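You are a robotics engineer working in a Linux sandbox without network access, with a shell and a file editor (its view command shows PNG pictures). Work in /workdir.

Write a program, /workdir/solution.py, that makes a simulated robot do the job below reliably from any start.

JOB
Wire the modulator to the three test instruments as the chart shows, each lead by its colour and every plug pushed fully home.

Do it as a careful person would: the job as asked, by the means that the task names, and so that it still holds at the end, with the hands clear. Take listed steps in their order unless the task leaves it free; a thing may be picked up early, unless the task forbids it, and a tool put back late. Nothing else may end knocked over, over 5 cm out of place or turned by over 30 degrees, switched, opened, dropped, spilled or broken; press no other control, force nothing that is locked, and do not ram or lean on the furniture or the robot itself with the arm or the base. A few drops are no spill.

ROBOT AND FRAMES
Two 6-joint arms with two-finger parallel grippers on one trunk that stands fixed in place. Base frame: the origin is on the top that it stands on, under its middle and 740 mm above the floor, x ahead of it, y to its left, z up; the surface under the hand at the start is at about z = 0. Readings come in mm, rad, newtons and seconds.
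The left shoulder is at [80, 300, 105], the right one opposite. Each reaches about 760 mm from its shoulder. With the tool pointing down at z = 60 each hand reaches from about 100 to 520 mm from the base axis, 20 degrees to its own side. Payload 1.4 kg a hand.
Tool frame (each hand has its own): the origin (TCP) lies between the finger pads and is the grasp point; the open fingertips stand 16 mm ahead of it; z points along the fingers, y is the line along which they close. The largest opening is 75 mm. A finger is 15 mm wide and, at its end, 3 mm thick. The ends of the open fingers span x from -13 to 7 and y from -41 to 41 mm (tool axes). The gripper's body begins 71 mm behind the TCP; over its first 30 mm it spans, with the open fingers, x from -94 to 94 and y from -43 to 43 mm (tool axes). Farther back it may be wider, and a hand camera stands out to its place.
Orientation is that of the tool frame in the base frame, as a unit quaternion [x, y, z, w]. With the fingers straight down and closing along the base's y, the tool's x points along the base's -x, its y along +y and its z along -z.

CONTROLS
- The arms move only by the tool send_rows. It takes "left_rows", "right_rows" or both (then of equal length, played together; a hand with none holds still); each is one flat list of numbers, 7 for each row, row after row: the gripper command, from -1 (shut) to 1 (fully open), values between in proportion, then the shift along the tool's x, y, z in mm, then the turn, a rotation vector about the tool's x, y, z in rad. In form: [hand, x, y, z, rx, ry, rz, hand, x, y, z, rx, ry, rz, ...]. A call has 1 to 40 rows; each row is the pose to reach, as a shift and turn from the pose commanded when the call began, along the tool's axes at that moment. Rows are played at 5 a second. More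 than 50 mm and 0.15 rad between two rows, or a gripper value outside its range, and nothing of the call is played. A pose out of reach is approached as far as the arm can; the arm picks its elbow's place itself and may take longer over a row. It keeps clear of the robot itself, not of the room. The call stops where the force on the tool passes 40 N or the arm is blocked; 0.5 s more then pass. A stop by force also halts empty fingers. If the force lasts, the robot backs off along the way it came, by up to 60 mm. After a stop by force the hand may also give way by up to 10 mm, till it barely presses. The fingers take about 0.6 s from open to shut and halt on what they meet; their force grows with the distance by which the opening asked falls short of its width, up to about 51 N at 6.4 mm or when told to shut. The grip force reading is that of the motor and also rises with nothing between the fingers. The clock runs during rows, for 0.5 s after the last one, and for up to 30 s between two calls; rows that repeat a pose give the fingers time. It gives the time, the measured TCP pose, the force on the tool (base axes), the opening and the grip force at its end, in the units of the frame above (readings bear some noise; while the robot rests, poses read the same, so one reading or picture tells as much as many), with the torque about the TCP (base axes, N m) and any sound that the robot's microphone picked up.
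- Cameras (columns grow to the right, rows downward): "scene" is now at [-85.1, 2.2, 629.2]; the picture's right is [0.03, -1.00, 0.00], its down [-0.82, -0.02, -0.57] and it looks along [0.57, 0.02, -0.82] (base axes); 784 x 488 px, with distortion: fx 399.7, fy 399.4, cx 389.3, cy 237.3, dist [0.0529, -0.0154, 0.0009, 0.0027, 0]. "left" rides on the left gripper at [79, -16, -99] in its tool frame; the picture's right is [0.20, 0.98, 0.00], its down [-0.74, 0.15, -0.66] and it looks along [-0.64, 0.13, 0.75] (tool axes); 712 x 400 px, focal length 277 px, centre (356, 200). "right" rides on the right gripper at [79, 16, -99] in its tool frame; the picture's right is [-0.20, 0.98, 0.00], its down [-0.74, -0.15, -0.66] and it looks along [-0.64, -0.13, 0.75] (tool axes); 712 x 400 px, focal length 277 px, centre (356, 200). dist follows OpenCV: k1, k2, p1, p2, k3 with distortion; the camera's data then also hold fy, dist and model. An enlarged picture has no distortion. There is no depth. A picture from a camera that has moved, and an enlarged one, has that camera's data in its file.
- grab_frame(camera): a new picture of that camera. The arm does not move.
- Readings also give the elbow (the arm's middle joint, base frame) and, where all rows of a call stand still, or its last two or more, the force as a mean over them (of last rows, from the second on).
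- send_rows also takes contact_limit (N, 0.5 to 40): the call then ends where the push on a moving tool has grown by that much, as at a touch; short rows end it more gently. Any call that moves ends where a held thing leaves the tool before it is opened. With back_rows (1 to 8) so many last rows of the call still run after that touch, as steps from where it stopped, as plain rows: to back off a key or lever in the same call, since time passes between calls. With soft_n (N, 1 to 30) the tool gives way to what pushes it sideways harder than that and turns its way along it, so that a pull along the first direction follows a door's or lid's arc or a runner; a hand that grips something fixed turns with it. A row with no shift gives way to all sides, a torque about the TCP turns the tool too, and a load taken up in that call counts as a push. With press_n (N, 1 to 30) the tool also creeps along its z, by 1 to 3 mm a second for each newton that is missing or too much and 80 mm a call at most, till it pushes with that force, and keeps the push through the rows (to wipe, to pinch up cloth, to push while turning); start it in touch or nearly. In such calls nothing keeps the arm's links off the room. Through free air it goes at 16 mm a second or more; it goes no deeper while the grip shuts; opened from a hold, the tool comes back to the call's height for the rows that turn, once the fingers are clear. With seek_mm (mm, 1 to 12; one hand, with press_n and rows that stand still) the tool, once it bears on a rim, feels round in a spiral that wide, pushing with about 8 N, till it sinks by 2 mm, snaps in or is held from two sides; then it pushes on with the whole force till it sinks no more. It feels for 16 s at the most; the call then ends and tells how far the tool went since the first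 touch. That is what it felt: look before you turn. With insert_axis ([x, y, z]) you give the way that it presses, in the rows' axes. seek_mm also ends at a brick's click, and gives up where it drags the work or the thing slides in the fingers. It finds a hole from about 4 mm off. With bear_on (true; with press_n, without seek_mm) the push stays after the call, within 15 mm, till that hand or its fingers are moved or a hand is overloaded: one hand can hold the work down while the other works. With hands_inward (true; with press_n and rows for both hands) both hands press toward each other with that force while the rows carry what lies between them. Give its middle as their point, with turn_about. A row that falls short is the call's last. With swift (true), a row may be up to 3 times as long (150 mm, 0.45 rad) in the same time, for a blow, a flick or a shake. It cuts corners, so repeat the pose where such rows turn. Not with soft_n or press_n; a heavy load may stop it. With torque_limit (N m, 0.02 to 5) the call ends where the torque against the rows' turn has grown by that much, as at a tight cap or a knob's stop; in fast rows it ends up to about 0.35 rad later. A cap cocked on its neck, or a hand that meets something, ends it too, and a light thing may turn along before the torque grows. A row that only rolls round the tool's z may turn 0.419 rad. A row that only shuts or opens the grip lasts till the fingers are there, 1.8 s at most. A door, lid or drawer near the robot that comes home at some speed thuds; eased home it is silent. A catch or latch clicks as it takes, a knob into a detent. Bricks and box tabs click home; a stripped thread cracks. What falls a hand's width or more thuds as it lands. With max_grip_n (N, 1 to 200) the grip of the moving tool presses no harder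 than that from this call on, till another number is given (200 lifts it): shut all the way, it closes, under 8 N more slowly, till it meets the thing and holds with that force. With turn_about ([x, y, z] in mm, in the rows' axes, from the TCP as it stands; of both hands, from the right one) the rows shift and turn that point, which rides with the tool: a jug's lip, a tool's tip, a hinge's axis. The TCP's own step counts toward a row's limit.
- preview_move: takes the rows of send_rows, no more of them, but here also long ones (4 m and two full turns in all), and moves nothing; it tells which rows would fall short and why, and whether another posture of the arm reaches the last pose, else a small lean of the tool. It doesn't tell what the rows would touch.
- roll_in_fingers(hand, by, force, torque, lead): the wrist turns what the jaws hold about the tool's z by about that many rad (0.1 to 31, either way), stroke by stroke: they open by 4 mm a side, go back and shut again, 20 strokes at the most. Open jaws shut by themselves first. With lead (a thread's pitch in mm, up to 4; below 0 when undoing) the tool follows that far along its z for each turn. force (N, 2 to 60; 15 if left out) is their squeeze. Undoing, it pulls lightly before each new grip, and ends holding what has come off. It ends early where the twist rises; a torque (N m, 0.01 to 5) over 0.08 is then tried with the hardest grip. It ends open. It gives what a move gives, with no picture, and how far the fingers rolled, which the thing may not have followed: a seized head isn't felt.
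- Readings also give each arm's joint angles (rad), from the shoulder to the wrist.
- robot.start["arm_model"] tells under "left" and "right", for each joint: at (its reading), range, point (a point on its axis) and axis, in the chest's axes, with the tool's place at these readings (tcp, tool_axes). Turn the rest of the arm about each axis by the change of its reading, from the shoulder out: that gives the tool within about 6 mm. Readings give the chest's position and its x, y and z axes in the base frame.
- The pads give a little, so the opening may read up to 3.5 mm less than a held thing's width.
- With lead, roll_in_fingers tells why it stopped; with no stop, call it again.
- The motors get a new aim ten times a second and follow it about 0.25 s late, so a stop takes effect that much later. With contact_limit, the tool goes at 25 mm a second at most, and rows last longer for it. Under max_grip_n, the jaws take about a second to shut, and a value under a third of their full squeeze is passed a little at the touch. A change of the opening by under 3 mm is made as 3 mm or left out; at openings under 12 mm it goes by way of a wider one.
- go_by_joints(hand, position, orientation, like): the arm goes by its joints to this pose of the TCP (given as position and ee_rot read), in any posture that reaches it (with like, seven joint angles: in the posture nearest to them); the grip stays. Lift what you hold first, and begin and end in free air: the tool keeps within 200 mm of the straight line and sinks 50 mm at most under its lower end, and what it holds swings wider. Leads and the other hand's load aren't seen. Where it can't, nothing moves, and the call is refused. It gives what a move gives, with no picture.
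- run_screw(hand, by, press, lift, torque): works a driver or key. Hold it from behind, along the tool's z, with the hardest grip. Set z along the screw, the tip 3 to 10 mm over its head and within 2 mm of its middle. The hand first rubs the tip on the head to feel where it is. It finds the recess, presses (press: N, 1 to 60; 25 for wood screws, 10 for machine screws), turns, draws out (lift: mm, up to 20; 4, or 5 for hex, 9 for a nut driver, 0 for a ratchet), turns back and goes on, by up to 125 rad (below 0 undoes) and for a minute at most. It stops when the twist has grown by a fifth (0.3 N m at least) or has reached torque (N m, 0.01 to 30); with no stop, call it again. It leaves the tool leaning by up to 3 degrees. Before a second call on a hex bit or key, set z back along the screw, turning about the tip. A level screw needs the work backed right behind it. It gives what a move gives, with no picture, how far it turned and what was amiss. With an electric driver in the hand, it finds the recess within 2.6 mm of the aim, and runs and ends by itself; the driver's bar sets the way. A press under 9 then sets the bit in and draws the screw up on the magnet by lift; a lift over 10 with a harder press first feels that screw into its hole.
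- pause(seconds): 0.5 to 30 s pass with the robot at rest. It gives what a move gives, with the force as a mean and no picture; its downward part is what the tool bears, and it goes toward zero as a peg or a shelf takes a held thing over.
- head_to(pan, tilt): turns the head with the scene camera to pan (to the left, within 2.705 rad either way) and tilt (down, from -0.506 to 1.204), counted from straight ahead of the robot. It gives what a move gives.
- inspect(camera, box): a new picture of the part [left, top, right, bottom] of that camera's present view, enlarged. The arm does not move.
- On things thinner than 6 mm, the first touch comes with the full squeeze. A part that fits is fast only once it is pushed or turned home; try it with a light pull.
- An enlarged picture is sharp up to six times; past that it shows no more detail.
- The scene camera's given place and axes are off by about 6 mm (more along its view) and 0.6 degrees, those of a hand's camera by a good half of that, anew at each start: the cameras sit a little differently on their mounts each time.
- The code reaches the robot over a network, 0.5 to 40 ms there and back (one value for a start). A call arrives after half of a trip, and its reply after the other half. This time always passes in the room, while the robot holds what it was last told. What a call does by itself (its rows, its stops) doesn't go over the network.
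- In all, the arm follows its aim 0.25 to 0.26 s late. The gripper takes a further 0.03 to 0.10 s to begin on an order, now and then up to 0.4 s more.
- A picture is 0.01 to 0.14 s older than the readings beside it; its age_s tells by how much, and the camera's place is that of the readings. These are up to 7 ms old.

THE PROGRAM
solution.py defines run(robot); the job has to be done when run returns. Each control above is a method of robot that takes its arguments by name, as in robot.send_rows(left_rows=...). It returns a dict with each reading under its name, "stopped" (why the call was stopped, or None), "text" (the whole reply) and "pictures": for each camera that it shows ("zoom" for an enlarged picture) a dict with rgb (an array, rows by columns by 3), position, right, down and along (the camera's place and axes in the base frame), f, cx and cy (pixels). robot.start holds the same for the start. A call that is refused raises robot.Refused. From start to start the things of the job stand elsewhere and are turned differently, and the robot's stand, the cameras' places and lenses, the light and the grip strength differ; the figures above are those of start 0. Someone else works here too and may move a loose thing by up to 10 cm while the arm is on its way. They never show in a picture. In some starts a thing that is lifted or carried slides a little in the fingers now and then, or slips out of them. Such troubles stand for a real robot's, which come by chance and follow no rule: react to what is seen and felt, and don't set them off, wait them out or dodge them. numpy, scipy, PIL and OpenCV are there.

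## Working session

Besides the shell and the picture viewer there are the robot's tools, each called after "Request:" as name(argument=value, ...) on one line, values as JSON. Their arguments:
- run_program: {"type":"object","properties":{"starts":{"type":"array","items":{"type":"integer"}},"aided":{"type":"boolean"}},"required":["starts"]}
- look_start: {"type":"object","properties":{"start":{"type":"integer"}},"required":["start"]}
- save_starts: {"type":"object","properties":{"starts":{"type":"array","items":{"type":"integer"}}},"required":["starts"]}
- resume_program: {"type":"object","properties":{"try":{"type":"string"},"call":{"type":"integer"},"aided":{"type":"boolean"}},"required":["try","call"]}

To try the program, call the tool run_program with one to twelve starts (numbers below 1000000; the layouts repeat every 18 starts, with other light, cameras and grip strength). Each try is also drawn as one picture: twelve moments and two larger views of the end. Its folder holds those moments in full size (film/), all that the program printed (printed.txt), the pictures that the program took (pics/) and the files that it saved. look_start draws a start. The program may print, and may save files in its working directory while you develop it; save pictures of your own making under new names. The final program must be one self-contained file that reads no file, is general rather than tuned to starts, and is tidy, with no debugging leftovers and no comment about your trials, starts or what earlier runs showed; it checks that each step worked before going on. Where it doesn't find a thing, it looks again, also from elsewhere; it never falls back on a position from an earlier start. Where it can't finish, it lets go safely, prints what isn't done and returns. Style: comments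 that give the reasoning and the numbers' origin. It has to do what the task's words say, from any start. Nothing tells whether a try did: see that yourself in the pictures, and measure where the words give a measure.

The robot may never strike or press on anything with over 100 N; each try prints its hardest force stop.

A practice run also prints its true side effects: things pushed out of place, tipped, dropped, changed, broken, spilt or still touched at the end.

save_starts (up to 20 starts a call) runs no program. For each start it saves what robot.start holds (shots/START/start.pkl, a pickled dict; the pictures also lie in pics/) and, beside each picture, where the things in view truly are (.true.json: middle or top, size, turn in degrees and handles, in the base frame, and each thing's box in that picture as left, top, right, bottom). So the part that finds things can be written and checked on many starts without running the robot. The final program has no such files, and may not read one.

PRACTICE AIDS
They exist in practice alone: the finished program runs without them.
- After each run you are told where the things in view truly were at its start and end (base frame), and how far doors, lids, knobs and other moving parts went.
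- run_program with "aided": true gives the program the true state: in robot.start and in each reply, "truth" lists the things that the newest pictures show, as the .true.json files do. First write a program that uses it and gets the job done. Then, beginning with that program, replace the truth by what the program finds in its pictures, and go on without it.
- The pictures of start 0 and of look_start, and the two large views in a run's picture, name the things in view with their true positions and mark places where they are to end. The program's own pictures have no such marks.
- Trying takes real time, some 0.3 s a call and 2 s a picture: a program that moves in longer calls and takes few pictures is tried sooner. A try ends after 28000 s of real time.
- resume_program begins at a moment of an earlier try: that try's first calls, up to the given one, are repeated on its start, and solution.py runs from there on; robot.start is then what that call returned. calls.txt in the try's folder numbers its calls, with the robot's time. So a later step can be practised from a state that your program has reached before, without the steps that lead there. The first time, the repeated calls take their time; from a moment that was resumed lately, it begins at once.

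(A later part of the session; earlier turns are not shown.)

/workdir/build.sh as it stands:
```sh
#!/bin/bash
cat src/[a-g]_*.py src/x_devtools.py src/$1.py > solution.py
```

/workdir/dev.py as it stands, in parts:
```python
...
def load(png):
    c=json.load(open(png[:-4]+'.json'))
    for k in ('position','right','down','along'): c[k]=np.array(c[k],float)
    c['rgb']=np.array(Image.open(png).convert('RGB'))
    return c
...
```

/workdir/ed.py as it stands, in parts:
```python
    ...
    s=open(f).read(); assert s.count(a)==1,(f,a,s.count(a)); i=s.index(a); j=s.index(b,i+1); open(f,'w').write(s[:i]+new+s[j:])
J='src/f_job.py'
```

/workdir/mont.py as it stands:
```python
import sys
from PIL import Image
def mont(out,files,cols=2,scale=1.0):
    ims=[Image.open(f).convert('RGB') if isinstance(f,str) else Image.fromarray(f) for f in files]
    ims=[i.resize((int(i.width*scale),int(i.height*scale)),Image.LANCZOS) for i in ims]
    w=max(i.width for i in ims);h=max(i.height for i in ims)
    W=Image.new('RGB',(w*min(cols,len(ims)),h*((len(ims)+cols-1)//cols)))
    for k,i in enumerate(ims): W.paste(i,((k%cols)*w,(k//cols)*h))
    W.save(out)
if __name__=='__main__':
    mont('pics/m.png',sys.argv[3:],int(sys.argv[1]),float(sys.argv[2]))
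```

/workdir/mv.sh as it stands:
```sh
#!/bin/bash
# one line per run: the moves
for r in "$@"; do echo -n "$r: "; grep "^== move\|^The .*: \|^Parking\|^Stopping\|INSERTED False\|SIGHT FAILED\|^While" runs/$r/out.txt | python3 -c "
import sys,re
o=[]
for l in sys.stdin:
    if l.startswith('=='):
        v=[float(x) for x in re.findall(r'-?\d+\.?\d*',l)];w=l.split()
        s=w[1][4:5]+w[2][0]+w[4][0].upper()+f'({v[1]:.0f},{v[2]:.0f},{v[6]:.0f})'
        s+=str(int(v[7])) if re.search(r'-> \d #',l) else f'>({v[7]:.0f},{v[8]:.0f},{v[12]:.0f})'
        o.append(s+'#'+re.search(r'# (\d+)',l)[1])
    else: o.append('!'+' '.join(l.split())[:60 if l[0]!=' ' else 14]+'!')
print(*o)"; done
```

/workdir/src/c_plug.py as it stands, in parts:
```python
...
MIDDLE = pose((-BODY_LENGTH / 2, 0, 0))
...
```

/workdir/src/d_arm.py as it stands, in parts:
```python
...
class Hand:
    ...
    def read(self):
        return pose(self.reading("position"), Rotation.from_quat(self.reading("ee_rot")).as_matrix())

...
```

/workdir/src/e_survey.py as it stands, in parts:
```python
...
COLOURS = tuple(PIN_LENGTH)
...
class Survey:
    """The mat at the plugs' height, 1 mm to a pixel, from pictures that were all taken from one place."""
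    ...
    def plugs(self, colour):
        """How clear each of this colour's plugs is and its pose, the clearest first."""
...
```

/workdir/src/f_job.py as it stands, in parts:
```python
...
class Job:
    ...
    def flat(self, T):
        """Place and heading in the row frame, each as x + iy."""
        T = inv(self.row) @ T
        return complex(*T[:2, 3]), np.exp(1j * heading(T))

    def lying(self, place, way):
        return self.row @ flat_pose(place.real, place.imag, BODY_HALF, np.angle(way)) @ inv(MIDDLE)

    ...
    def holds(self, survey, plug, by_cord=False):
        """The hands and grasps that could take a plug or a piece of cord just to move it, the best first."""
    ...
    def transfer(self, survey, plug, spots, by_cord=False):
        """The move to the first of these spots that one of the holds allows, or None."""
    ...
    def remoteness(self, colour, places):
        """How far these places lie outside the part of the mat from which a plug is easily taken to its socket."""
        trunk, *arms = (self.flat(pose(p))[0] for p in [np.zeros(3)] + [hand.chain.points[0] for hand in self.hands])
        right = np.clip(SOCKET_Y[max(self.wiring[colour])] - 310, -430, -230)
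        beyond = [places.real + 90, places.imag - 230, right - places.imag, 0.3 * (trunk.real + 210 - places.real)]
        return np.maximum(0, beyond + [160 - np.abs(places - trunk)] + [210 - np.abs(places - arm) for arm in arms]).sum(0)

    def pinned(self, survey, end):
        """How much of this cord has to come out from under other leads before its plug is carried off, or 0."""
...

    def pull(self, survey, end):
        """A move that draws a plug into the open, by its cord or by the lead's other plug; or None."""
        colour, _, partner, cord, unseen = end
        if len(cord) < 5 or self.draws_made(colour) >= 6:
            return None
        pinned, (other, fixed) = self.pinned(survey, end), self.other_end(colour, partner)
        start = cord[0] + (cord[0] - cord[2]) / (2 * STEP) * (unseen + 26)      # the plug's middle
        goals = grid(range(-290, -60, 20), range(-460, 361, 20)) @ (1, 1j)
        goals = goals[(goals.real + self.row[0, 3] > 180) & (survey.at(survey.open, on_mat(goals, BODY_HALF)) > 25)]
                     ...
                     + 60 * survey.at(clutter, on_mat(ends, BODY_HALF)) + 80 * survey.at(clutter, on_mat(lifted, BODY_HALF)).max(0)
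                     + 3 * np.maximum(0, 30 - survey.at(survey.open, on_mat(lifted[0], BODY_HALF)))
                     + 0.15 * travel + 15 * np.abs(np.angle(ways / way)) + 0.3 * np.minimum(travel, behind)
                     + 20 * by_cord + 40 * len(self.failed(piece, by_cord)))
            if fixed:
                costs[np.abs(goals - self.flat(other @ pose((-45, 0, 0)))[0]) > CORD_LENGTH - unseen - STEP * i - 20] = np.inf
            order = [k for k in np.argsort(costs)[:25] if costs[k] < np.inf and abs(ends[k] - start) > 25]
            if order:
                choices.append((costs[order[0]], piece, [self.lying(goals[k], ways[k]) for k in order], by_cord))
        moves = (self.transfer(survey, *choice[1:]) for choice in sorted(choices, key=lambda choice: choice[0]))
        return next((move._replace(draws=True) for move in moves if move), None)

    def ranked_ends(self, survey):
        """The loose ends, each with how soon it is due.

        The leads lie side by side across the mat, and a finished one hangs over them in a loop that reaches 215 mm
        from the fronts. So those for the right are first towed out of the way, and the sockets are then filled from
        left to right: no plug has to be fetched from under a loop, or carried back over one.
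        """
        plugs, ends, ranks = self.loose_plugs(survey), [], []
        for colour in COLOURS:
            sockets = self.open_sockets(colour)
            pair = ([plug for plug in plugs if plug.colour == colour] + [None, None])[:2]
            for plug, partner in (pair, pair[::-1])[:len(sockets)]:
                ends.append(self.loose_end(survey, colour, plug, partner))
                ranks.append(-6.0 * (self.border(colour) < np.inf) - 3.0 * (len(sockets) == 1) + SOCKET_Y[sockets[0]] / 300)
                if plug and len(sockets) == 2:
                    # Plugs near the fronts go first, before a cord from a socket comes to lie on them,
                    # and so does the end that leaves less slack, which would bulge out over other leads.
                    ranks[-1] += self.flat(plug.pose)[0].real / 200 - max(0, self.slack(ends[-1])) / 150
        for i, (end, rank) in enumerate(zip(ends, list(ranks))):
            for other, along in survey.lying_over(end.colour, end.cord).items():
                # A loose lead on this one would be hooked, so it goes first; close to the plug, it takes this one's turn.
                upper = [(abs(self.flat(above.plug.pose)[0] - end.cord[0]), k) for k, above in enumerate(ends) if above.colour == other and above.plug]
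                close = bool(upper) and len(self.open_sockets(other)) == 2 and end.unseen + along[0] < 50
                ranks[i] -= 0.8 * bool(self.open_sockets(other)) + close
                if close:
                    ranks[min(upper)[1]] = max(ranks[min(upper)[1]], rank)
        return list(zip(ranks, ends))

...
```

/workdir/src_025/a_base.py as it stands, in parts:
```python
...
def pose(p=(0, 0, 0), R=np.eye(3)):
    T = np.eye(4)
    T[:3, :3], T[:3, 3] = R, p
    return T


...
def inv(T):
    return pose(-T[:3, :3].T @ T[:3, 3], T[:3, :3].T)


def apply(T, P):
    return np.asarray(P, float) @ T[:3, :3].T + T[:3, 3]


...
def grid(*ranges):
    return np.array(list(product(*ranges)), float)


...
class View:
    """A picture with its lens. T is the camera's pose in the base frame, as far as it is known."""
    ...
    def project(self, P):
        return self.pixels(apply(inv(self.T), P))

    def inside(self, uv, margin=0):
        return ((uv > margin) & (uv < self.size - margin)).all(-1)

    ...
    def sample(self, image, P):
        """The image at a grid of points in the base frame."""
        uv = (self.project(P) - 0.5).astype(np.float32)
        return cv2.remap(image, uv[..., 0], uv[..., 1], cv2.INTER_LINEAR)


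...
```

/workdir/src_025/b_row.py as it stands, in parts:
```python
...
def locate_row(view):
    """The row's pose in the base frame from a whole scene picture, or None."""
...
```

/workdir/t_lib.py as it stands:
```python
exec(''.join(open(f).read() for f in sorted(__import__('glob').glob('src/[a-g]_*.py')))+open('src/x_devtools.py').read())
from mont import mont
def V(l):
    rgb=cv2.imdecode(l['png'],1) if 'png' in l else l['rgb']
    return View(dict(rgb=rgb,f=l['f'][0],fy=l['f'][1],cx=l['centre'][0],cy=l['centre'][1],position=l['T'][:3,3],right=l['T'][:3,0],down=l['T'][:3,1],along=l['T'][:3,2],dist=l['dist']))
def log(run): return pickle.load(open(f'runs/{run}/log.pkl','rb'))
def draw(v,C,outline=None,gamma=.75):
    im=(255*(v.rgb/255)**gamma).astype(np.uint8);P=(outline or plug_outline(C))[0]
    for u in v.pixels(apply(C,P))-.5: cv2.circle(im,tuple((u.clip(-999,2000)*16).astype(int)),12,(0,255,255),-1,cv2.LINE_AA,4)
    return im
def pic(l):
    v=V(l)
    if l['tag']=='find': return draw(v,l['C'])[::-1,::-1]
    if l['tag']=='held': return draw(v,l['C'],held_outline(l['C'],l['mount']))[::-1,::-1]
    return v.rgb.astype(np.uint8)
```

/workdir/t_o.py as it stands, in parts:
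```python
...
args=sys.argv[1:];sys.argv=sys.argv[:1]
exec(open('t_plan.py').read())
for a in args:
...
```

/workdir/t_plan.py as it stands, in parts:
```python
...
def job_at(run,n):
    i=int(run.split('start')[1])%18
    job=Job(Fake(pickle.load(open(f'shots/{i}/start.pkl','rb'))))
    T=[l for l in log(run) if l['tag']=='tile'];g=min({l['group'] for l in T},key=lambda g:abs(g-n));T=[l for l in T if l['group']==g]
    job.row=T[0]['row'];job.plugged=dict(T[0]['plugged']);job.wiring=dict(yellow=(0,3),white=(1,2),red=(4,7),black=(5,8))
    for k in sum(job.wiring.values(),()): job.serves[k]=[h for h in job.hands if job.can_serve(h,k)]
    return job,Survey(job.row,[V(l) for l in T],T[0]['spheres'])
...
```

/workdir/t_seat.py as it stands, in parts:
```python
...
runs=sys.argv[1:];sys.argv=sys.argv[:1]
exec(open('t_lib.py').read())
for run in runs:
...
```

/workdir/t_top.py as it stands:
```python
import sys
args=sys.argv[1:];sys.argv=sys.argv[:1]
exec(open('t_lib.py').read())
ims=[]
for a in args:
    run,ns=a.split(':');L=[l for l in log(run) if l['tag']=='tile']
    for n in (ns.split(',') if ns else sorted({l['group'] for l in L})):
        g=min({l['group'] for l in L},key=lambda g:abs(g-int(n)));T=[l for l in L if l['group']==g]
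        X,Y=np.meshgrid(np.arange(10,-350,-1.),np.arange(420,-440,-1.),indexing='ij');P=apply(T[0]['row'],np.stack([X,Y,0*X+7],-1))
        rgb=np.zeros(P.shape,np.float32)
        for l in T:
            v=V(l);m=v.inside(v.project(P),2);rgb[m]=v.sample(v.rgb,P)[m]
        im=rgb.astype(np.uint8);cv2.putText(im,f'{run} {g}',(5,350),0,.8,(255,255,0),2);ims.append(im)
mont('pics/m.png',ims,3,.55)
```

```bash
cd /workdir && ./build.sh x_dev && ./mv.sh 029_start30 029_start20 029_start29 029_start24 && python3 t_top.py 029_start30:550,690,760 && grep -n "^== move red\|INSERTED\|measured\|^seats" runs/029_start30/out.txt | tail -32 | cut -c1-190
```

```text
029_start30: TrR(280,-221,-52)>(215,-538,-82)#51 TbR(170,-263,-61)>(195,-538,-68)#81 yR(294,66,68)3#95 wR(107,43,83)1#132 yR(256,-396,-82)>(274,-278,-72)#184 yR(295,-326,-82)>(254,-303,-72)#207 yR(264,-334,-92)>(234,-253,-90)#240 yR(236,-282,-126)>(234,-228,-90)#269 yR(234,-250,-132)>(254,-103,-54)#297 yL(273,-113,-73)0#313 bR(164,-62,78)>(174,22,72)#376 bR(173,17,68)5#394 CwL(174,23,-88)>(194,182,-94)#445 CwL(212,27,-72)>(194,122,-80)#468 wL(203,-7,-45)2#487 !INSERTED False! rR(229,-64,66)4#558 !INSERTED False! !INSERTED False! !INSERTED False! !The red plug: the plug does not go in! rL(240,-64,18)4#691 rR(228,-437,-70)7#765 bR(160,-272,-94)>(234,-353,-72)#826 bR(236,-349,-90)8#847 bR(329,-80,0)5#887
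029_start20: TrR(353,-337,-64)>(333,-498,-74)#52 TbR(340,-218,-55)>(273,-498,-83)#72 wR(176,193,68)2#86 yR(278,208,75)3#143 yL(274,-261,-58)0#180 !INSERTED False! rR(308,-27,82)7#279 wL(151,-271,-90)1#339 !The white plug: out of reach! bL(356,17,-136)>(233,87,54)#382 !The black plug: out of reach! bL(301,20,-107)5#414 !The black plug: the plug is not where it was seen! bL(356,17,-135)>(233,87,54)#457 !The black plug: out of reach! CwL(150,-206,-102)>(253,-98,-132)#507 wL(220,-192,-68)1#545 bL(298,16,-114)>(253,-63,-90)#632 !The black plug: the arm does not get to its place! TbR(355,6,-138)>(193,-298,-101)#668 !The black plug: the fingers did not close on it alone! bR(363,6,-140)>(233,-88,-126)#700 bL(230,-98,-149)5#727 rR(342,-531,-66)4#767
029_start29: CrR(348,-245,100)>(333,-420,85)#51 !The red cord: it has slipped! TbR(226,-202,-66)>(254,-460,-67)#92 yL(345,310,56)0#113 TwR(181,-192,-67)>(213,-341,-61)#195 wR(216,-332,-60)2#216 CwL(266,15,-129)>(332,160,-118)#269 CwR(316,90,-119)>(332,140,-119)#294 CwR(318,93,-126)>(272,160,-111)#319 CwL(305,109,-125)>(332,180,-113)#347 CwL(347,170,-135)>(332,220,-126)#373 CyL(248,112,-100)>(272,140,-108)#400 yL(246,-101,-73)3#423 rR(362,-10,75)4#472 bR(231,10,79)5#525 bR(252,-411,-72)8#572 rR(334,-376,-63)7#629
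029_start24: TrR(374,-218,-60)>(349,-432,-75)#47 TbR(294,-266,-56)>(329,-412,-59)#73 wL(227,341,60)1#88 yL(330,343,73)0#131 wL(136,-116,-97)2#176 yL(350,-108,-76)3#219 rR(311,43,89)4#259 bR(237,55,84)5#301 bR(324,-370,-62)8#341 rR(341,-331,-63)7#387 bR(402,-176,0)8#425
156:   measured [-1.  -0.  -0.5] [0.  0.8 0. ] True
170:     INSERTED True [8.  1.7 0.1] [-0.2  0.   0.3] F [-2.9 -3.   1.3] # 425
172:seats 3:-0.1 1:-0.1 0:-0.1 5:1.1
179:seats 3:0.1 1:-0.2 0:-0.1 5:1.2
186:seats 3:0.1 1:-0.2 0:-0.1 5:1.2
194:   measured [ 0.8  0.  -1.3] [0.  3.9 0. ] True
214:     INSERTED False [-13.3   0.6   1.4] [ 0.2 -0.4  0.4] F [ 2.4 -2.1  0. ] # 524
216:   measured [-0.9 -0.  -1. ] [0.  0.6 0. ] True
230:     INSERTED True [11.9 -0.5 -0.2] [-0.4  1.  -0.3] F [-3.1  2.6 -0.6] # 547
232:seats 3:0.2 1:-0.2 0:-0.1 5:1.2 2:-0.3
235:== move red 1.0 right [229.2 -64.3   7. ] [ 0.   0.  66.1] -> 4 # 558 t 587.6
240:   measured NONE
242:   measured NONE
244:   measured NONE
265:     INSERTED False [-17.2   1.4   1.8] [-0.1  0.2  0.3] F [1.7 2.9 0.7] # 599
267:   measured [-2.7 -0.1  1. ] [ 0.  -4.1  0. ] True
286:     INSERTED False [-17.4   2.9  -1.2] [-0.2  0.3  0.7] F [ 1.1  2.  -0.2] # 626
288:   measured [-2.7 -0.1  1.1] [ 0.  -4.4  0. ] True
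331:     INSERTED False [-10.   -0.5   0.7] [-0.6 -2.1 -0.5] F [ 0.6  1.5 -0.5] # 678
334:seats 3:0.2 1:-0.2 0:-0.0 5:1.3 2:-0.3
337:== move red 0.95 left [239.7 -64.4   7. ] [ 0.   0.  18.5] -> 4 # 691 t 736.1
342:   measured [-6.2  0.1  0.4] [0.  5.4 0. ] True
386:     INSERTED True [ 3.1 -0.6 -0.1] [ 0.1  0.9 -0.5] F [-6.5  4.1  1.2] # 753
388:seats 3:0.2 1:-0.2 0:-0.1 5:1.3 2:-0.3 4:3.7
391:== move red 0.88 right [ 227.9 -437.3    7. ] [  0.   0. -70.] -> 7 # 765 t 813.9
396:   measured [ 1.7 -0.  -0.8] [ 0.  -1.3  0. ] True
410:     INSERTED True [9.5 2.3 0.3] [0.1 0.1 0.4] F [ 2.   0.2 -5.2] # 796
412:seats 3:0.1 1:-0.2 0:-0.1 5:1.2 2:-0.3 4:3.8 7:-0.3
420:seats 3:0.1 1:-0.2 0:-0.1 5:1.2 2:-0.3 4:3.8 7:-0.3
428:   measured [-1.5 -0.1  1.4] [ 0.  -6.3  0. ] True
441:     INSERTED True [ 8.2 -1.   0.4] [ 0.1  0.6 -0.1] F [1.4 1.7 1.8] # 876
443:seats 3:0.1 1:-0.2 0:-0.0 5:1.3 2:-0.3 4:3.8 7:-0.2 8:1.0
```

View /workdir/pics/m.png

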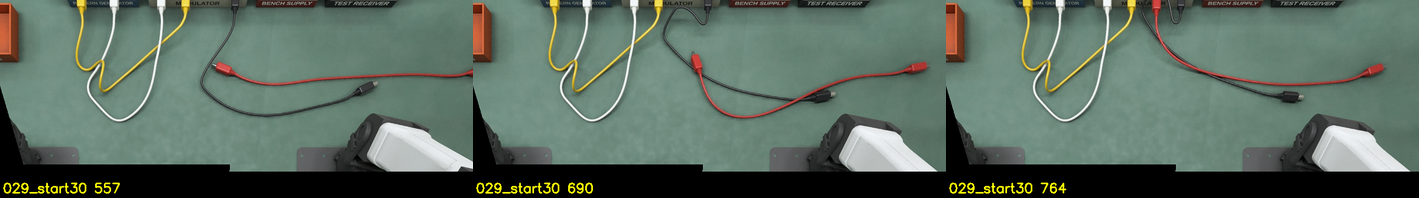

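```bash
cd /workdir && cat > t_v.py <<'EOF'
import sys
args=sys.argv[1:];sys.argv=sys.argv[:1]
exec(open('t_lib.py').read())
ims=[]
for a in args:
    run,rng,*tags=a.split(':');lo,hi=map(int,rng.split('-'));tags=tags[0].split(',') if tags else ('find','held','seat')
    for l in log(run):
        if lo<=l['n']<=hi and l['tag'] in tags:
            im=np.ascontiguousarray(pic(l));im=cv2.resize(im,(400,int(400*im.shape[0]/im.shape[1])));cv2.putText(im,f"{l['tag']} {l['n']}",(5,25),0,.8,(255,255,0),2);ims.append(im)
mont('pics/m.png',ims,5,.8)
EOF
python3 t_v.py 029_start30:558-765; ls runs/029_start30/pics | wc -l
```

```text
558
```

View /workdir/pics/m.png

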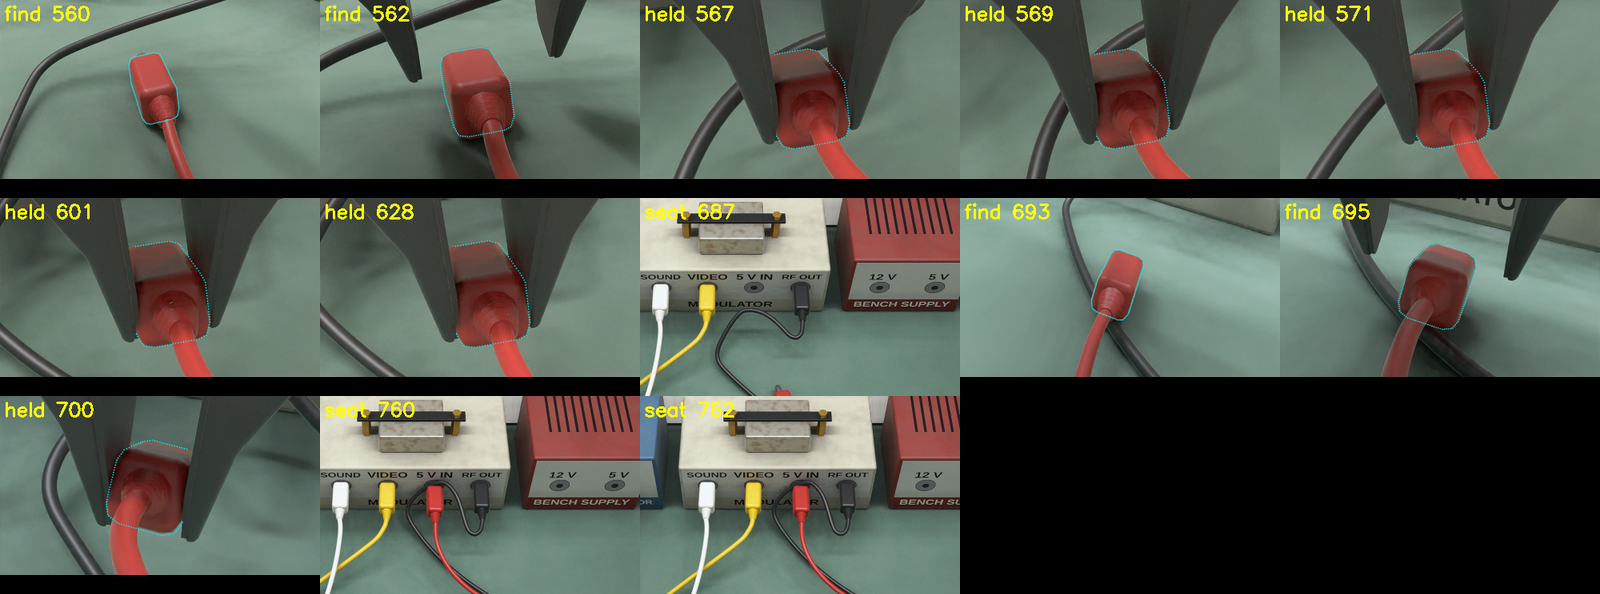

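```bash
cd /workdir && python3 t_top.py 029_start20:338,381,456,544,631,826 029_start29:215,268,318,372,399,700 && grep -n "out of reach" runs/029_start20/replies.txt | cut -c1-520; ./brief.sh 029_start20 | sed -n '/== white.*# 339/,$p' | cut -c1-150
```

```text
344:#344 send_rows {'left_rows': (3, [-0.39, 8.04, -1.11, 6.82, -0.0, 0.01, -0.01])} :: t: 366.9 | left_position: [147.8, -239.7, 29.8] | left_ee_rot: [0.635, 0.697, -0.246, 0.225] | left_contact_force: [0.6, 1.0, 3.5] | left_moment: [-0.19, 0.15, -0.05] | left_grip_width: 22.6 | left_grasp_force: 0.0 | left_joint angles: [1.379, 0.691, 0.0, 1.374, 0.407, 1.452, -0.058] | left hand out of reach, approached as far as the arm can: row 3 (row 3: the arm would meet the other arm; short by 4.0 mm and 0.0 rad) | stops so
385:#385 send_rows {'left_rows': (8, [-0.2, 16.41, -1.98, 32.61, -0.18, 0.01, -0.28])} :: t: 390.4 | left_position: [354.3, 27.5, 49.4] | left_ee_rot: [-0.5, 0.816, 0.151, 0.248] | left_contact_force: [-0.8, -0.1, 1.2] | left_moment: [0.05, 0.0, -0.02] | left_grip_width: 29.6 | left_grasp_force: 0.0 | left_joint angles: [0.876, 0.684, 0.0, 1.229, 1.484, 2.108, 2.046] | left hand out of reach, approached as far as the arm can: row 6 (row 6: joint 6 at its end (1 is at the shoulder); short by 4.0 mm and 0.035 rad) | 
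460:#460 send_rows {'left_rows': (8, [-0.2, 15.82, 2.22, 31.41, -0.18, -0.01, -0.28])} :: t: 432.4 | left_position: [355.3, 28.5, 47.7] | left_ee_rot: [-0.501, 0.813, 0.152, 0.253] | left_contact_force: [-3.1, 3.1, -0.5] | left_moment: [-0.01, -0.01, -0.02] | left_grip_width: 29.6 | left_grasp_force: 0.0 | left_joint angles: [0.876, 0.688, 0.0, 1.232, 1.48, 2.117, 2.054] | left hand out of reach, approached as far as the arm can: row 6 (row 6: joint 6 at its end (1 is at the shoulder); short by 6.0 mm and 0.07 rad)
== white 0.91 left [150.9 -271.1] -90° -> 1 # 339 t 347.2
The white plug: out of reach
cpu 6.4 # 382
== black 0.86 left [356.3 17.3] -136.1° -> [233.2 87.3] 54° grasp [0 -0 15.1] [180 34.4 -0] # 382 t 373.1
The black plug: out of reach
cpu 5.9 # 414
== black 0.54 left [300.9 20.4] -107.4° -> 5 # 414 t 395.0
find [-2 -8.4 -8.5] [0.6 5.7 4.3] 0.52 # 416
find [0.8 -7.2 -2.4] [4.2 7 -1.8] 0.37 # 418
find [-6.9 -12.7 -5.9] [-3.4 -2.5 6.6] 0.49 # 419
The black plug: the plug is not where it was seen
cpu 3.8 # 457
== black 0.86 left [356.5 17.2] -135.1° -> [233.2 87.3] 54° grasp [-5 -0 13.1] [180 34.4 -0] # 457 t 418.6
The black plug: out of reach
cpu 4.7 # 507
==CORD white 1.0 left [150.3 -206] -102° -> [253.1 -97.7] -131.9° grasp [-21.7 0 10.3] [180 28.6 180] # 507 t 437.1
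touched [152 -198.4 19.6] [180 28.9 77.9] F [0 0.8 10] # 513
picked 0° 0° 1.4 [-1.6 5 8.5]
loose(4) w[220 -192]/-68/0.92 # 524
cpu 5.2 # 545
== white 0.92 left [220.4 -192] -67.5° -> 1 # 545 t 475.1
loose(3) b[298 16]/-114/0.69 # 583
cpu 6.2 # 632
== black 0.69 left [298.1 15.5] -113.5° -> [253.1 -62.7] -90° grasp [-13 0 15.2] [180 14.3 180] # 632 t 527.3
find [-6.6 1.7 -4.2] [-9.4 1.7 14.8] 0.53 # 634
find [0.4 -1.1 0.8] [6.2 -1.9 1.6] 0.4 # 636
find [8.3 -11 9.6] [15.4 -4.1 0.6] 0.52 # 637
The black plug: the arm does not get to its place
loose(2) b[355 6]/-138/0.84 # 658
==TOW black 0.84 right [355.1 6.3] -138.3° -> [192.9 -297.6] -101° grasp [0 -0 15.1] [180 34.4 -0] # 668 t 573.1
find [3.5 -2 9.1] [39.2 3.5 11.1] 0.48 # 670
find [-0.1 -1.5 4.8] [-16.2 12.2 13] 0.59 # 671
find [-0.1 0.4 -3.2] [-6.4 11 7.3] 0.5 # 673
find [-3.8 -2 0.7] [41.6 3.4 -3.3] 0.5 # 674
The black plug: the fingers did not close on it alone
loose(2) b[363 6]/-141/0.87 # 692
== black 0.87 right [362.8 5.9] -140.5° -> [233.1 -87.7] -126° grasp [-5 -0 13.1] [180 34.4 -0] # 700 t 600.2
find [-0.3 -1.6 4.1] [-14.7 11.5 10.6] 0.5 # 702
find [-3.3 -1.8 3.5] [-18 8.3 9.5] 0.57 # 703
find [-0.4 -0.1 -2.4] [-4.6 8 7.3] 0.52 # 705
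find [-1.6 -1.4 1.1] [-5.4 3.3 0] 0.54 # 706
loose(2) b[230 -98]/-149/0.97 # 726
== black 0.97 left [230.4 -97.6] -149.4° -> 5 # 727 t 633.5
loose(2) b[345 -6]/15/0.89 # 766
== red 0.82 right [342 -531] -65.7° -> 4 # 767 t 683.5
Not done: no black plug in socket [9], counted from the left.
```

View /workdir/pics/m.png

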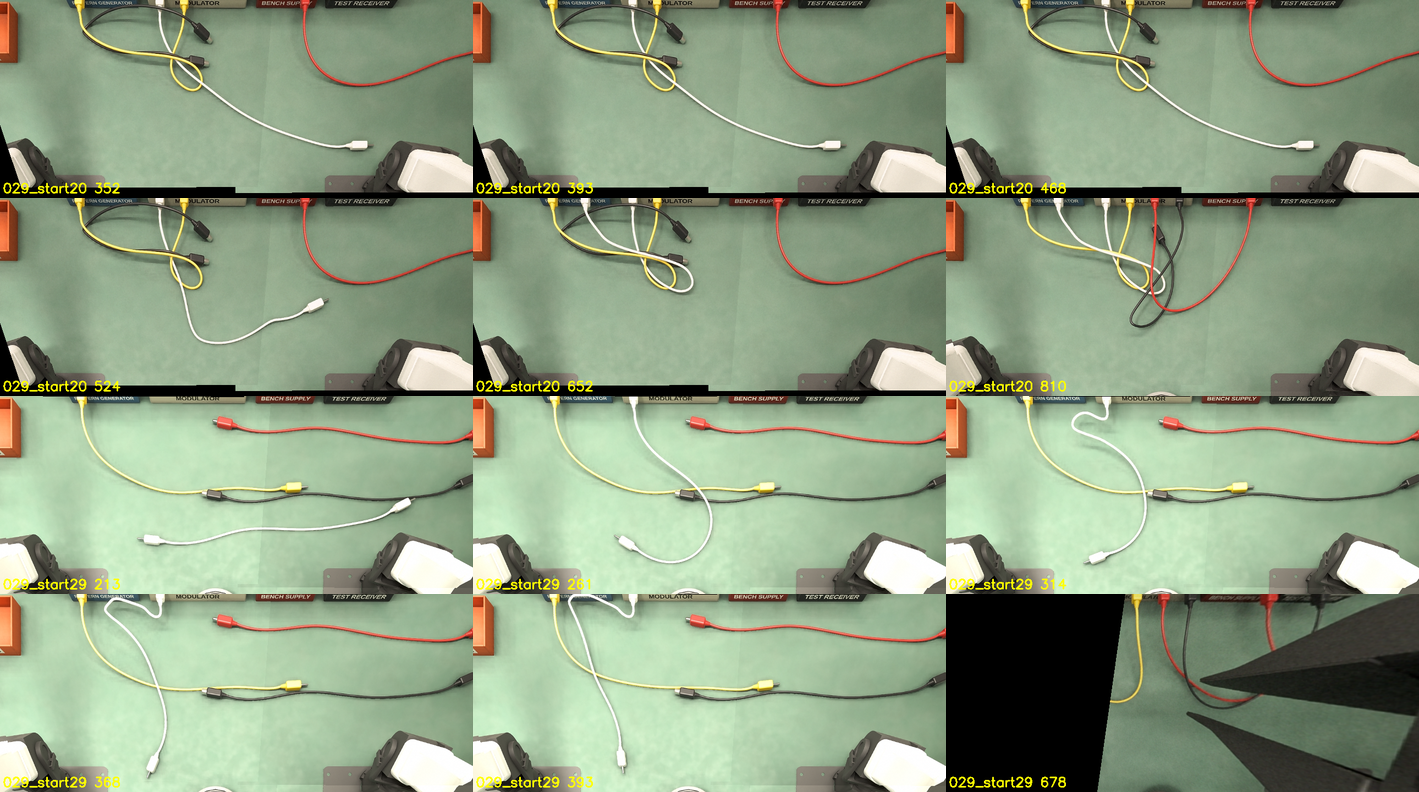

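```bash
cd /workdir && cat t_plan.py && cat > t_pull.py <<'EOF'
import sys
args=sys.argv[1:];sys.argv=sys.argv[:1]
exec(open('t_plan.py').read())
import inspect,textwrap
src=open('src/f_job.py').read()
i=src.index('    def pull(self');j=src.index('    def ranked_ends')
code=textwrap.dedent(src[i:j]).replace("            choices.append(","            k=order[0];mv=self.transfer(survey,piece,[self.lying(goals[k], ways[k]) for k in order],by_cord);print(i,np.round(place),'holds',len(list(self.holds(survey,piece,by_cord))),'cost',round(costs[k]),'goal',goals[k],'end',np.round(ends[k]),'rem',round(self.remoteness(colour,ends)[k]),mv and (mv.hand.name,np.round(self.flat(mv.spot@MIDDLE)[0])))\n            choices.append(")
exec(code);Job.pull=pull
for a in args:
    run,n,colour=a.split(':')
    job,sv=job_at(run,int(n));print(job.row[:2,3])
    for _,end in job.ranked_ends(sv):
        if end.colour==colour:
            print('END',end.plug and job.flat(end.plug.pose@MIDDLE),len(end.cord),end.unseen,'pinned',job.pinned(sv,end));job.pull(sv,end)
EOF
python3 t_pull.py 029_start29:261:white 029_start29:393:white; python3 t_top.py 029_start20:51,85,142,179,278
```

```text
# offline planning test on a logged survey
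import sys,time
exec(open('t_lib.py').read())
class Fake:
    class Refused(Exception): pass
    def __init__(s,start): s.start=start
    def preview_move(s,**k): return {'text':'ok'}
def job_at(run,n):
    i=int(run.split('start')[1])%18
    job=Job(Fake(pickle.load(open(f'shots/{i}/start.pkl','rb'))))
    T=[l for l in log(run) if l['tag']=='tile'];g=min({l['group'] for l in T},key=lambda g:abs(g-n));T=[l for l in T if l['group']==g]
    job.row=T[0]['row'];job.plugged=dict(T[0]['plugged']);job.wiring=dict(yellow=(0,3),white=(1,2),red=(4,7),black=(5,8))
    for k in sum(job.wiring.values(),()): job.serves[k]=[h for h in job.hands if job.can_serve(h,k)]
    return job,Survey(job.row,[V(l) for l in T],T[0]['spheres'])
if __name__=='__main__':
  for a in sys.argv[1:]:
    run,ns=a.split(':')
    for n in ns.split(','):
        job,sv=job_at(run,int(n));t=time.time();m=job.best_move(sv)
        print(run,n,round(time.time()-t,1),m and (m.plug.colour,show(m.plug.pose@MIDDLE),m.hand.name,m.socket,m.spot is not None and (show(m.spot@MIDDLE),show(m.grasp))))
[402.3 -20.1]
END None 47 165.0 pinned 0
14 (-136+35j) holds 5 cost 121 goal (-70+180j) end (-245-8j) rem 16 ('left', np.complex128(-70+180j))
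17 (-127+47j) holds 5 cost 123 goal (-70+200j) end (-244-7j) rem 15 ('left', np.complex128(-70+200j))
20 (-118+59j) holds 5 cost 122 goal (-70+220j) end (-242-5j) rem 15 ('right', np.complex128(-70+220j))
[402.3 -20.1]
END None 13 335.0 pinned 0
```

View /workdir/pics/m.png

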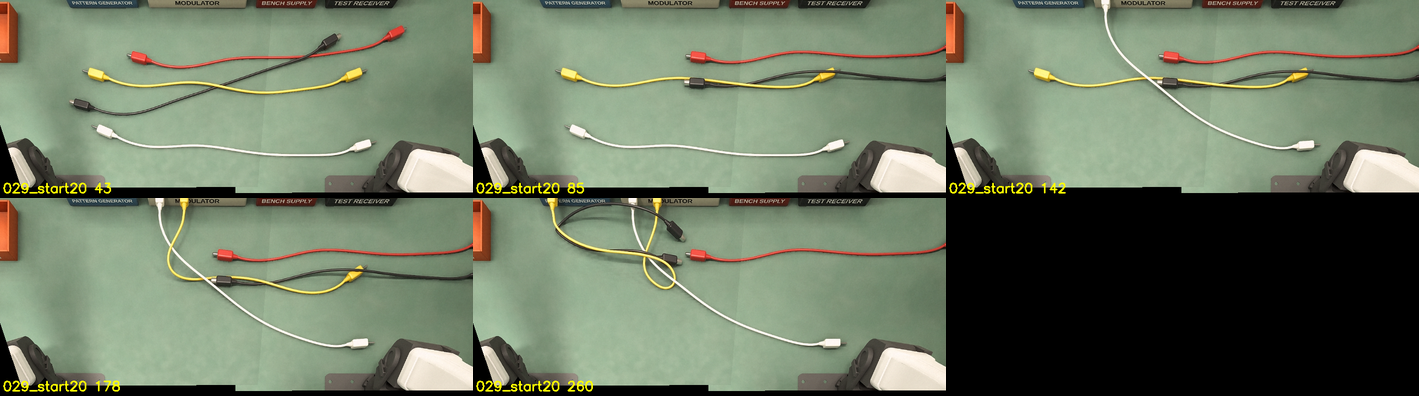

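```bash
cd /workdir && cat > t_sh.py <<'EOF'
import sys
args=sys.argv[1:];sys.argv=sys.argv[:1]
exec(open('t_lib.py').read())
ims=[]
for a in args:
    run,ns=a.split(':');L=[l for l in log(run) if l['tag']=='tile']
    for n in ns.split(','):
        g=min({l['group'] for l in L},key=lambda g:abs(g-int(n)));T=[l for l in L if l['group']==g]
        sv=Survey(T[0]['row'],[V(l) for l in T],T[0]['spheres'])
        im=sum(sv.shares[c][...,None]*np.array(v) for c,v in dict(yellow=(255,220,0),white=(255,255,255),red=(255,0,0),black=(60,90,255)).items())+(~sv.seen)[...,None]*60
        im=np.ascontiguousarray(im.clip(0,255).astype(np.uint8)[::-1,::-1]);cv2.putText(im,f'{run} {g}',(5,400),0,.8,(255,255,0),2);ims.append(im)
        print(g,{c:[(round(s,2),(P@MIDDLE)[:2,3].round().tolist()) for s,P in sv.plugs(c)] for c in COLOURS})
mont('pics/m.png',ims,2,.8)
EOF
python3 t_sh.py 029_start29:261,393; grep "^loose" runs/029_start29/out.txt | cut -c1-200 | tail -22 | head -16
```

```text
261 {'yellow': [(np.float64(0.29), [241.0, -135.0])], 'white': [], 'red': [(np.float64(0.92), [361.0, -10.0]), (np.float64(0.84), [347.0, -469.0])], 'black': [(np.float64(0.92), [258.0, -447.0]), (np.float64(0.8), [231.0, 9.0]), (np.float64(0.22), [147.0, 340.0])]}
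393 {'yellow': [], 'white': [], 'red': [(np.float64(0.88), [363.0, -9.0]), (np.float64(0.84), [347.0, -469.0])], 'black': [(np.float64(0.91), [258.0, -447.0]), (np.float64(0.9), [231.0, 10.0]), (np.float64(0.22), [147.0, 339.0])]}
loose y[344. 310.]/56/0.52 y[ 244. -125.]/-78/0.31 w[ 181. -192.]/-67/0.77 w[143. 269.]/75/0.52 r[371. 160.]/68/0.95 r[ 368. -300.]/-69/0.90 b[229. 254.]/68/0.90 b[ 226. -202.]/-66/0.88 # 49
loose y[344. 310.]/56/0.54 y[ 244. -126.]/-79/0.40 w[ 181. -191.]/-66/0.74 w[143. 269.]/75/0.52 r[363.  -9.]/76/0.92 r[ 347. -469.]/-72/0.86 b[229. 254.]/68/0.91 b[ 226. -202.]/-66/0.86 # 73
loose y[345. 310.]/56/0.55 y[ 246. -134.]/-82/0.40 w[ 181. -192.]/-67/0.67 w[143. 269.]/75/0.52 r[362. -10.]/75/0.91 r[ 347. -469.]/-72/0.87 b[ 259. -446.]/-65/0.91 b[231.  10.]/80/0.89 # 111
loose y[ 246. -133.]/-86/0.44 w[ 181. -192.]/-67/0.68 w[143. 269.]/75/0.50 r[361. -11.]/75/0.86 r[ 347. -469.]/-71/0.84 b[ 258. -446.]/-64/0.92 b[231.  10.]/82/0.92 # 158
loose y[ 246. -134.]/-87/0.74 w[ 216. -332.]/-61/0.93 r[362.  -9.]/76/0.90 r[ 347. -469.]/-71/0.84 b[231.  10.]/82/0.95 b[ 258. -447.]/-64/0.91 # 215
loose y[ 241. -135.]/-102/0.29 r[361. -10.]/75/0.92 r[ 347. -469.]/-72/0.84 b[ 258. -447.]/-64/0.92 b[231.   9.]/80/0.80 # 263
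loose y[ 244. -123.]/-82/0.27 r[362. -10.]/75/0.90 r[ 347. -469.]/-71/0.85 b[ 258. -447.]/-64/0.91 b[230.   9.]/82/0.89 # 291
loose y[ 244. -121.]/-82/0.29 r[362.  -9.]/77/0.90 r[ 347. -469.]/-71/0.84 b[ 258. -446.]/-64/0.92 b[231.  11.]/79/0.91 # 316
loose y[ 245. -122.]/-78/0.26 r[363.  -9.]/77/0.89 r[ 347. -469.]/-72/0.85 b[231.  10.]/81/0.93 b[ 258. -447.]/-65/0.91 # 342
loose y[ 246. -133.]/-85/0.27 r[362. -10.]/75/0.92 r[ 347. -469.]/-72/0.87 b[231.  11.]/81/0.95 b[ 259. -447.]/-65/0.91 # 370
loose r[363.  -9.]/76/0.88 r[ 347. -469.]/-71/0.84 b[ 258. -447.]/-64/0.91 b[231.  10.]/79/0.90 # 395
loose y[ 246. -101.]/-73/0.22 r[362. -10.]/75/0.91 r[ 347. -469.]/-72/0.86 b[ 258. -445.]/-64/0.91 b[231.   9.]/78/0.86 # 422
loose r[362. -10.]/75/0.89 r[ 347. -469.]/-71/0.84 b[ 258. -445.]/-64/0.91 b[231.  10.]/79/0.90 # 471
loose r[ 334. -376.]/-62/0.88 b[ 258. -447.]/-64/0.91 b[231.  10.]/79/0.87 # 523
loose r[ 334. -376.]/-62/0.88 b[ 252. -411.]/-72/0.90 # 571
loose r[ 334. -376.]/-63/0.88 # 628
```

View /workdir/pics/m.png

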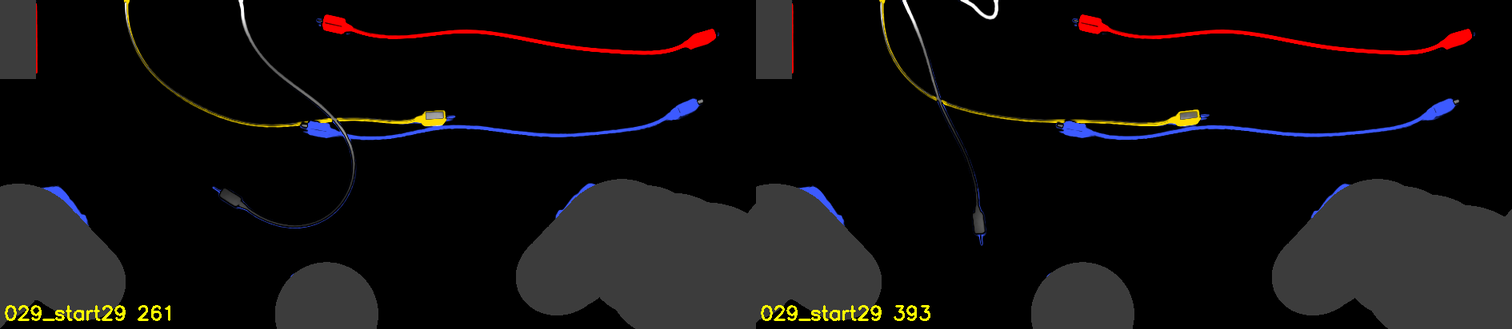

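```bash
cd /workdir && cat > t_px.py <<'EOF'
import sys,glob
sys.argv=sys.argv[:1]
exec(open('t_lib.py').read())
def top(run,n):
    L=[l for l in log(run) if l['tag']=='tile'];g=min({l['group'] for l in L},key=lambda g:abs(g-n));T=[l for l in L if l['group']==g]
    X,Y=np.meshgrid(np.arange(10,-350,-1.),np.arange(420,-440,-1.),indexing='ij');P=apply(T[0]['row'],np.stack([X,Y,0*X+7],-1))
    rgb=np.zeros(P.shape,np.float32)
    for l in T:
        v=V(l);m=v.inside(v.project(P),2);rgb[m]=v.sample(v.rgb,P)[m]
    return rgb,T[0]['row']
rgb,row=top('029_start29',261)
def at(x,y): q=apply(inv(row),(x,y,7));return int(10-q[0]),int(420-q[1])
i,j=at(246,-133);print('yellow');print(rgb[i-12:i+13:2,j].round().T)
i,j=260,275;print('white');print(rgb[i-12:i+20:2,j].round().T)
i,j=295,370;print('white cord');print(rgb[i-12:i+13:1,j].round().T)
for r in sorted(glob.glob('runs/02[3-9]_*')):
    try: rgb,_=top(r[5:],0)
    except Exception as e: continue
    m=rgb[100:300,150:650].reshape(-1,3);print(r[5:],np.median(m,0).round(),np.quantile(m[:,1],.9).round(),end=' | ')
EOF
python3 t_px.py; ls shots | tr '\n' ' '
```

```text
yellow
[[176. 171. 254. 255. 255. 255. 255. 255. 250. 171. 156.  70.  70.]
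 [202. 193. 255. 255. 255. 255. 255. 255. 240. 138. 128.  68.  71.]
 [166. 146. 190. 210. 212. 210. 213. 195.  93.  18.  28.  36.  55.]]
white
[[205. 200. 193. 192. 255. 255. 254. 255. 255. 255. 255. 254. 217. 139. 146. 168.]
 [238. 231. 223. 218. 255. 255. 254. 255. 255. 255. 255. 254. 222. 155. 166. 191.]
 [199. 194. 187. 185. 251. 255. 254. 255. 255. 255. 255. 252. 193. 128. 140. 162.]]
white cord
[[203. 204. 207. 208. 208. 209. 207. 207. 205. 205. 205. 207. 206. 206. 202. 201. 242. 255. 255. 255. 156. 140. 165. 179. 184.]
 [236. 236. 239. 239. 238. 240. 238. 238. 237. 237. 237. 238. 237. 235. 230. 226. 246. 255. 255. 255. 165. 161. 191. 208. 214.]
 [198. 199. 200. 201. 200. 201. 200. 200. 199. 200. 200. 200. 200. 198. 194. 193. 238. 254. 255. 253. 147. 133. 160. 174. 179.]]
023_start10 [140. 167. 143.] 181.0 | 023_start11 [144. 173. 152.] 185.0 | 023_start5 [136. 168. 147.] 180.0 | 023_start6 [127. 159. 149.] 182.0 | 023_start8 [136. 159. 137.] 170.0 | 024_start11 [144. 172. 152.] 184.0 | 024_start12 [125. 147. 126.] 157.0 | 024_start6 [127. 159. 149.] 182.0 | 024_start9 [167. 190. 166.] 204.0 | 025_start12 [123. 144. 124.] 157.0 | 025_start3 [141. 177. 161.] 195.0 | 025_start4 [147. 174. 150.] 185.0 | 025_start9 [167. 190. 166.] 206.0 | 026_start13 [119. 147. 126.] 157.0 | 026_start14 [149. 179. 157.] 191.0 | 026_start15 [141. 175. 155.] 191.0 | 026_start16 [161. 192. 165.] 213.0 | 026_start17 [159. 180. 149.] 191.0 | 026_start3 [141. 177. 161.] 196.0 | 026_start4 [147. 174. 150.] 185.0 | 026_start9 [167. 190. 166.] 206.0 | 029_start18 [121. 153. 130.] 166.0 | 029_start19 [153. 172. 154.] 194.0 | 029_start20 [150. 172. 142.] 184.0 | 029_start23 [152. 179. 152.] 190.0 | 029_start24 [149. 182. 166.] 194.0 | 029_start25 [150. 183. 170.] 198.0 | 029_start26 [137. 161. 139.]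 169.0 | 029_start27 [132. 154. 131.] 169.0 | 029_start28 [134. 161. 143.] 181.0 | 029_start29 [192. 224. 185.] 237.0 | 029_start30 [111. 139. 126.] 147.0 | 029_start34 [121. 150. 134.] 160.0 | 0 1 10 11 12 13 14 15 16 17 2 3 4 5 6 7 8 9 
```

Request:
save_starts(starts=[100,101,102,103,104,105,106,107,108,109,110,111,112,113,114,115,116,117,118,119])

```text
shots/100: start.pkl, pics/000_scene.true.json, pics/000_right.true.json, pics/000_left.true.json
shots/101: start.pkl, pics/000_scene.true.json, pics/000_right.true.json, pics/000_left.true.json
shots/102: start.pkl, pics/000_scene.true.json, pics/000_right.true.json, pics/000_left.true.json
shots/103: start.pkl, pics/000_scene.true.json, pics/000_right.true.json, pics/000_left.true.json
shots/104: start.pkl, pics/000_scene.true.json, pics/000_right.true.json, pics/000_left.true.json
shots/105: start.pkl, pics/000_scene.true.json, pics/000_right.true.json, pics/000_left.true.json
shots/106: start.pkl, pics/000_scene.true.json, pics/000_right.true.json, pics/000_left.true.json
shots/107: start.pkl, pics/000_scene.true.json, pics/000_right.true.json, pics/000_left.true.json
shots/108: start.pkl, pics/000_scene.true.json, pics/000_right.true.json, pics/000_left.true.json
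shots/109: start.pkl, pics/000_scene.true.json, pics/000_right.true.json, pics/000_left.true.json
shots/110: start.pkl, pics/000_scene.true.json, pics/000_right.true.json, pics/000_left.true.json
shots/111: start.pkl, pics/000_scene.true.json, pics/000_right.true.json, pics/000_left.true.json
shots/112: start.pkl, pics/000_scene.true.json, pics/000_right.true.json, pics/000_left.true.json
shots/113: start.pkl, pics/000_scene.true.json, pics/000_right.true.json, pics/000_left.true.json
shots/114: start.pkl, pics/000_scene.true.json, pics/000_right.true.json, pics/000_left.true.json
shots/115: start.pkl, pics/000_scene.true.json, pics/000_right.true.json, pics/000_left.true.json
shots/116: start.pkl, pics/000_scene.true.json, pics/000_right.true.json, pics/000_left.true.json
shots/117: start.pkl, pics/000_scene.true.json, pics/000_right.true.json, pics/000_left.true.json
shots/118: start.pkl, pics/000_scene.true.json, pics/000_right.true.json, pics/000_left.true.json
shots/119: start.pkl, pics/000_scene.true.json, pics/000_right.true.json, pics/000_left.true.json
```

Request:
save_starts(starts=[120,121,122,123,124,125,126,127,128,129,130,131,132,133,134,135,136,137,138,139])

```text
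shots/120: start.pkl, pics/000_scene.true.json, pics/000_right.true.json, pics/000_left.true.json
shots/121: start.pkl, pics/000_scene.true.json, pics/000_right.true.json, pics/000_left.true.json
shots/122: start.pkl, pics/000_scene.true.json, pics/000_right.true.json, pics/000_left.true.json
shots/123: start.pkl, pics/000_scene.true.json, pics/000_right.true.json, pics/000_left.true.json
shots/124: start.pkl, pics/000_scene.true.json, pics/000_right.true.json, pics/000_left.true.json
shots/125: start.pkl, pics/000_scene.true.json, pics/000_right.true.json, pics/000_left.true.json
shots/126: start.pkl, pics/000_scene.true.json, pics/000_right.true.json, pics/000_left.true.json
shots/127: start.pkl, pics/000_scene.true.json, pics/000_right.true.json, pics/000_left.true.json
shots/128: start.pkl, pics/000_scene.true.json, pics/000_right.true.json, pics/000_left.true.json
shots/129: start.pkl, pics/000_scene.true.json, pics/000_right.true.json, pics/000_left.true.json
shots/130: start.pkl, pics/000_scene.true.json, pics/000_right.true.json, pics/000_left.true.json
shots/131: start.pkl, pics/000_scene.true.json, pics/000_right.true.json, pics/000_left.true.json
shots/132: start.pkl, pics/000_scene.true.json, pics/000_right.true.json, pics/000_left.true.json
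shots/133: start.pkl, pics/000_scene.true.json, pics/000_right.true.json, pics/000_left.true.json
shots/134: start.pkl, pics/000_scene.true.json, pics/000_right.true.json, pics/000_left.true.json
shots/135: start.pkl, pics/000_scene.true.json, pics/000_right.true.json, pics/000_left.true.json
shots/136: start.pkl, pics/000_scene.true.json, pics/000_right.true.json, pics/000_left.true.json
shots/137: start.pkl, pics/000_scene.true.json, pics/000_right.true.json, pics/000_left.true.json
shots/138: start.pkl, pics/000_scene.true.json, pics/000_right.true.json, pics/000_left.true.json
shots/139: start.pkl, pics/000_scene.true.json, pics/000_right.true.json, pics/000_left.true.json
```

```bash
cd /workdir && cat > t_br.py <<'EOF'
import sys,glob,os
sys.argv=sys.argv[:1]
exec(open('t_lib.py').read())
out=[]
for i in sorted(int(d) for d in os.listdir('shots')):
    s=pickle.load(open(f'shots/{i}/start.pkl','rb'));v=View(s['pictures']['scene'])
    P=grid(range(130,300,5),range(-150,151,5),(0,));m=v.sample(v.rgb,P)
    hands=[int(np.quantile(s['pictures'][h]['rgb'][...,1],.75)) for h in ('left','right')]
    row=locate_row(v)
    out.append((int(np.quantile(m[:,1],.75)),i,np.median(m,0).round().astype(int).tolist(),hands,row is not None))
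out.sort()
for o in out[:7]+out[-9:]: print(o)
print([o[1] for o in out if not o[4]], len(out))
EOF
python3 t_br.py
```

```text
Traceback (most recent call last):
  File "/workdir/t_br.py", line 10, in <module>
    out.append((int(np.quantile(m[:,1],.75)),i,np.median(m,0).round().astype(int).tolist(),hands,row is not None))
                                ~^^^^^
IndexError: index 1 is out of bounds for axis 1 with size 1
```

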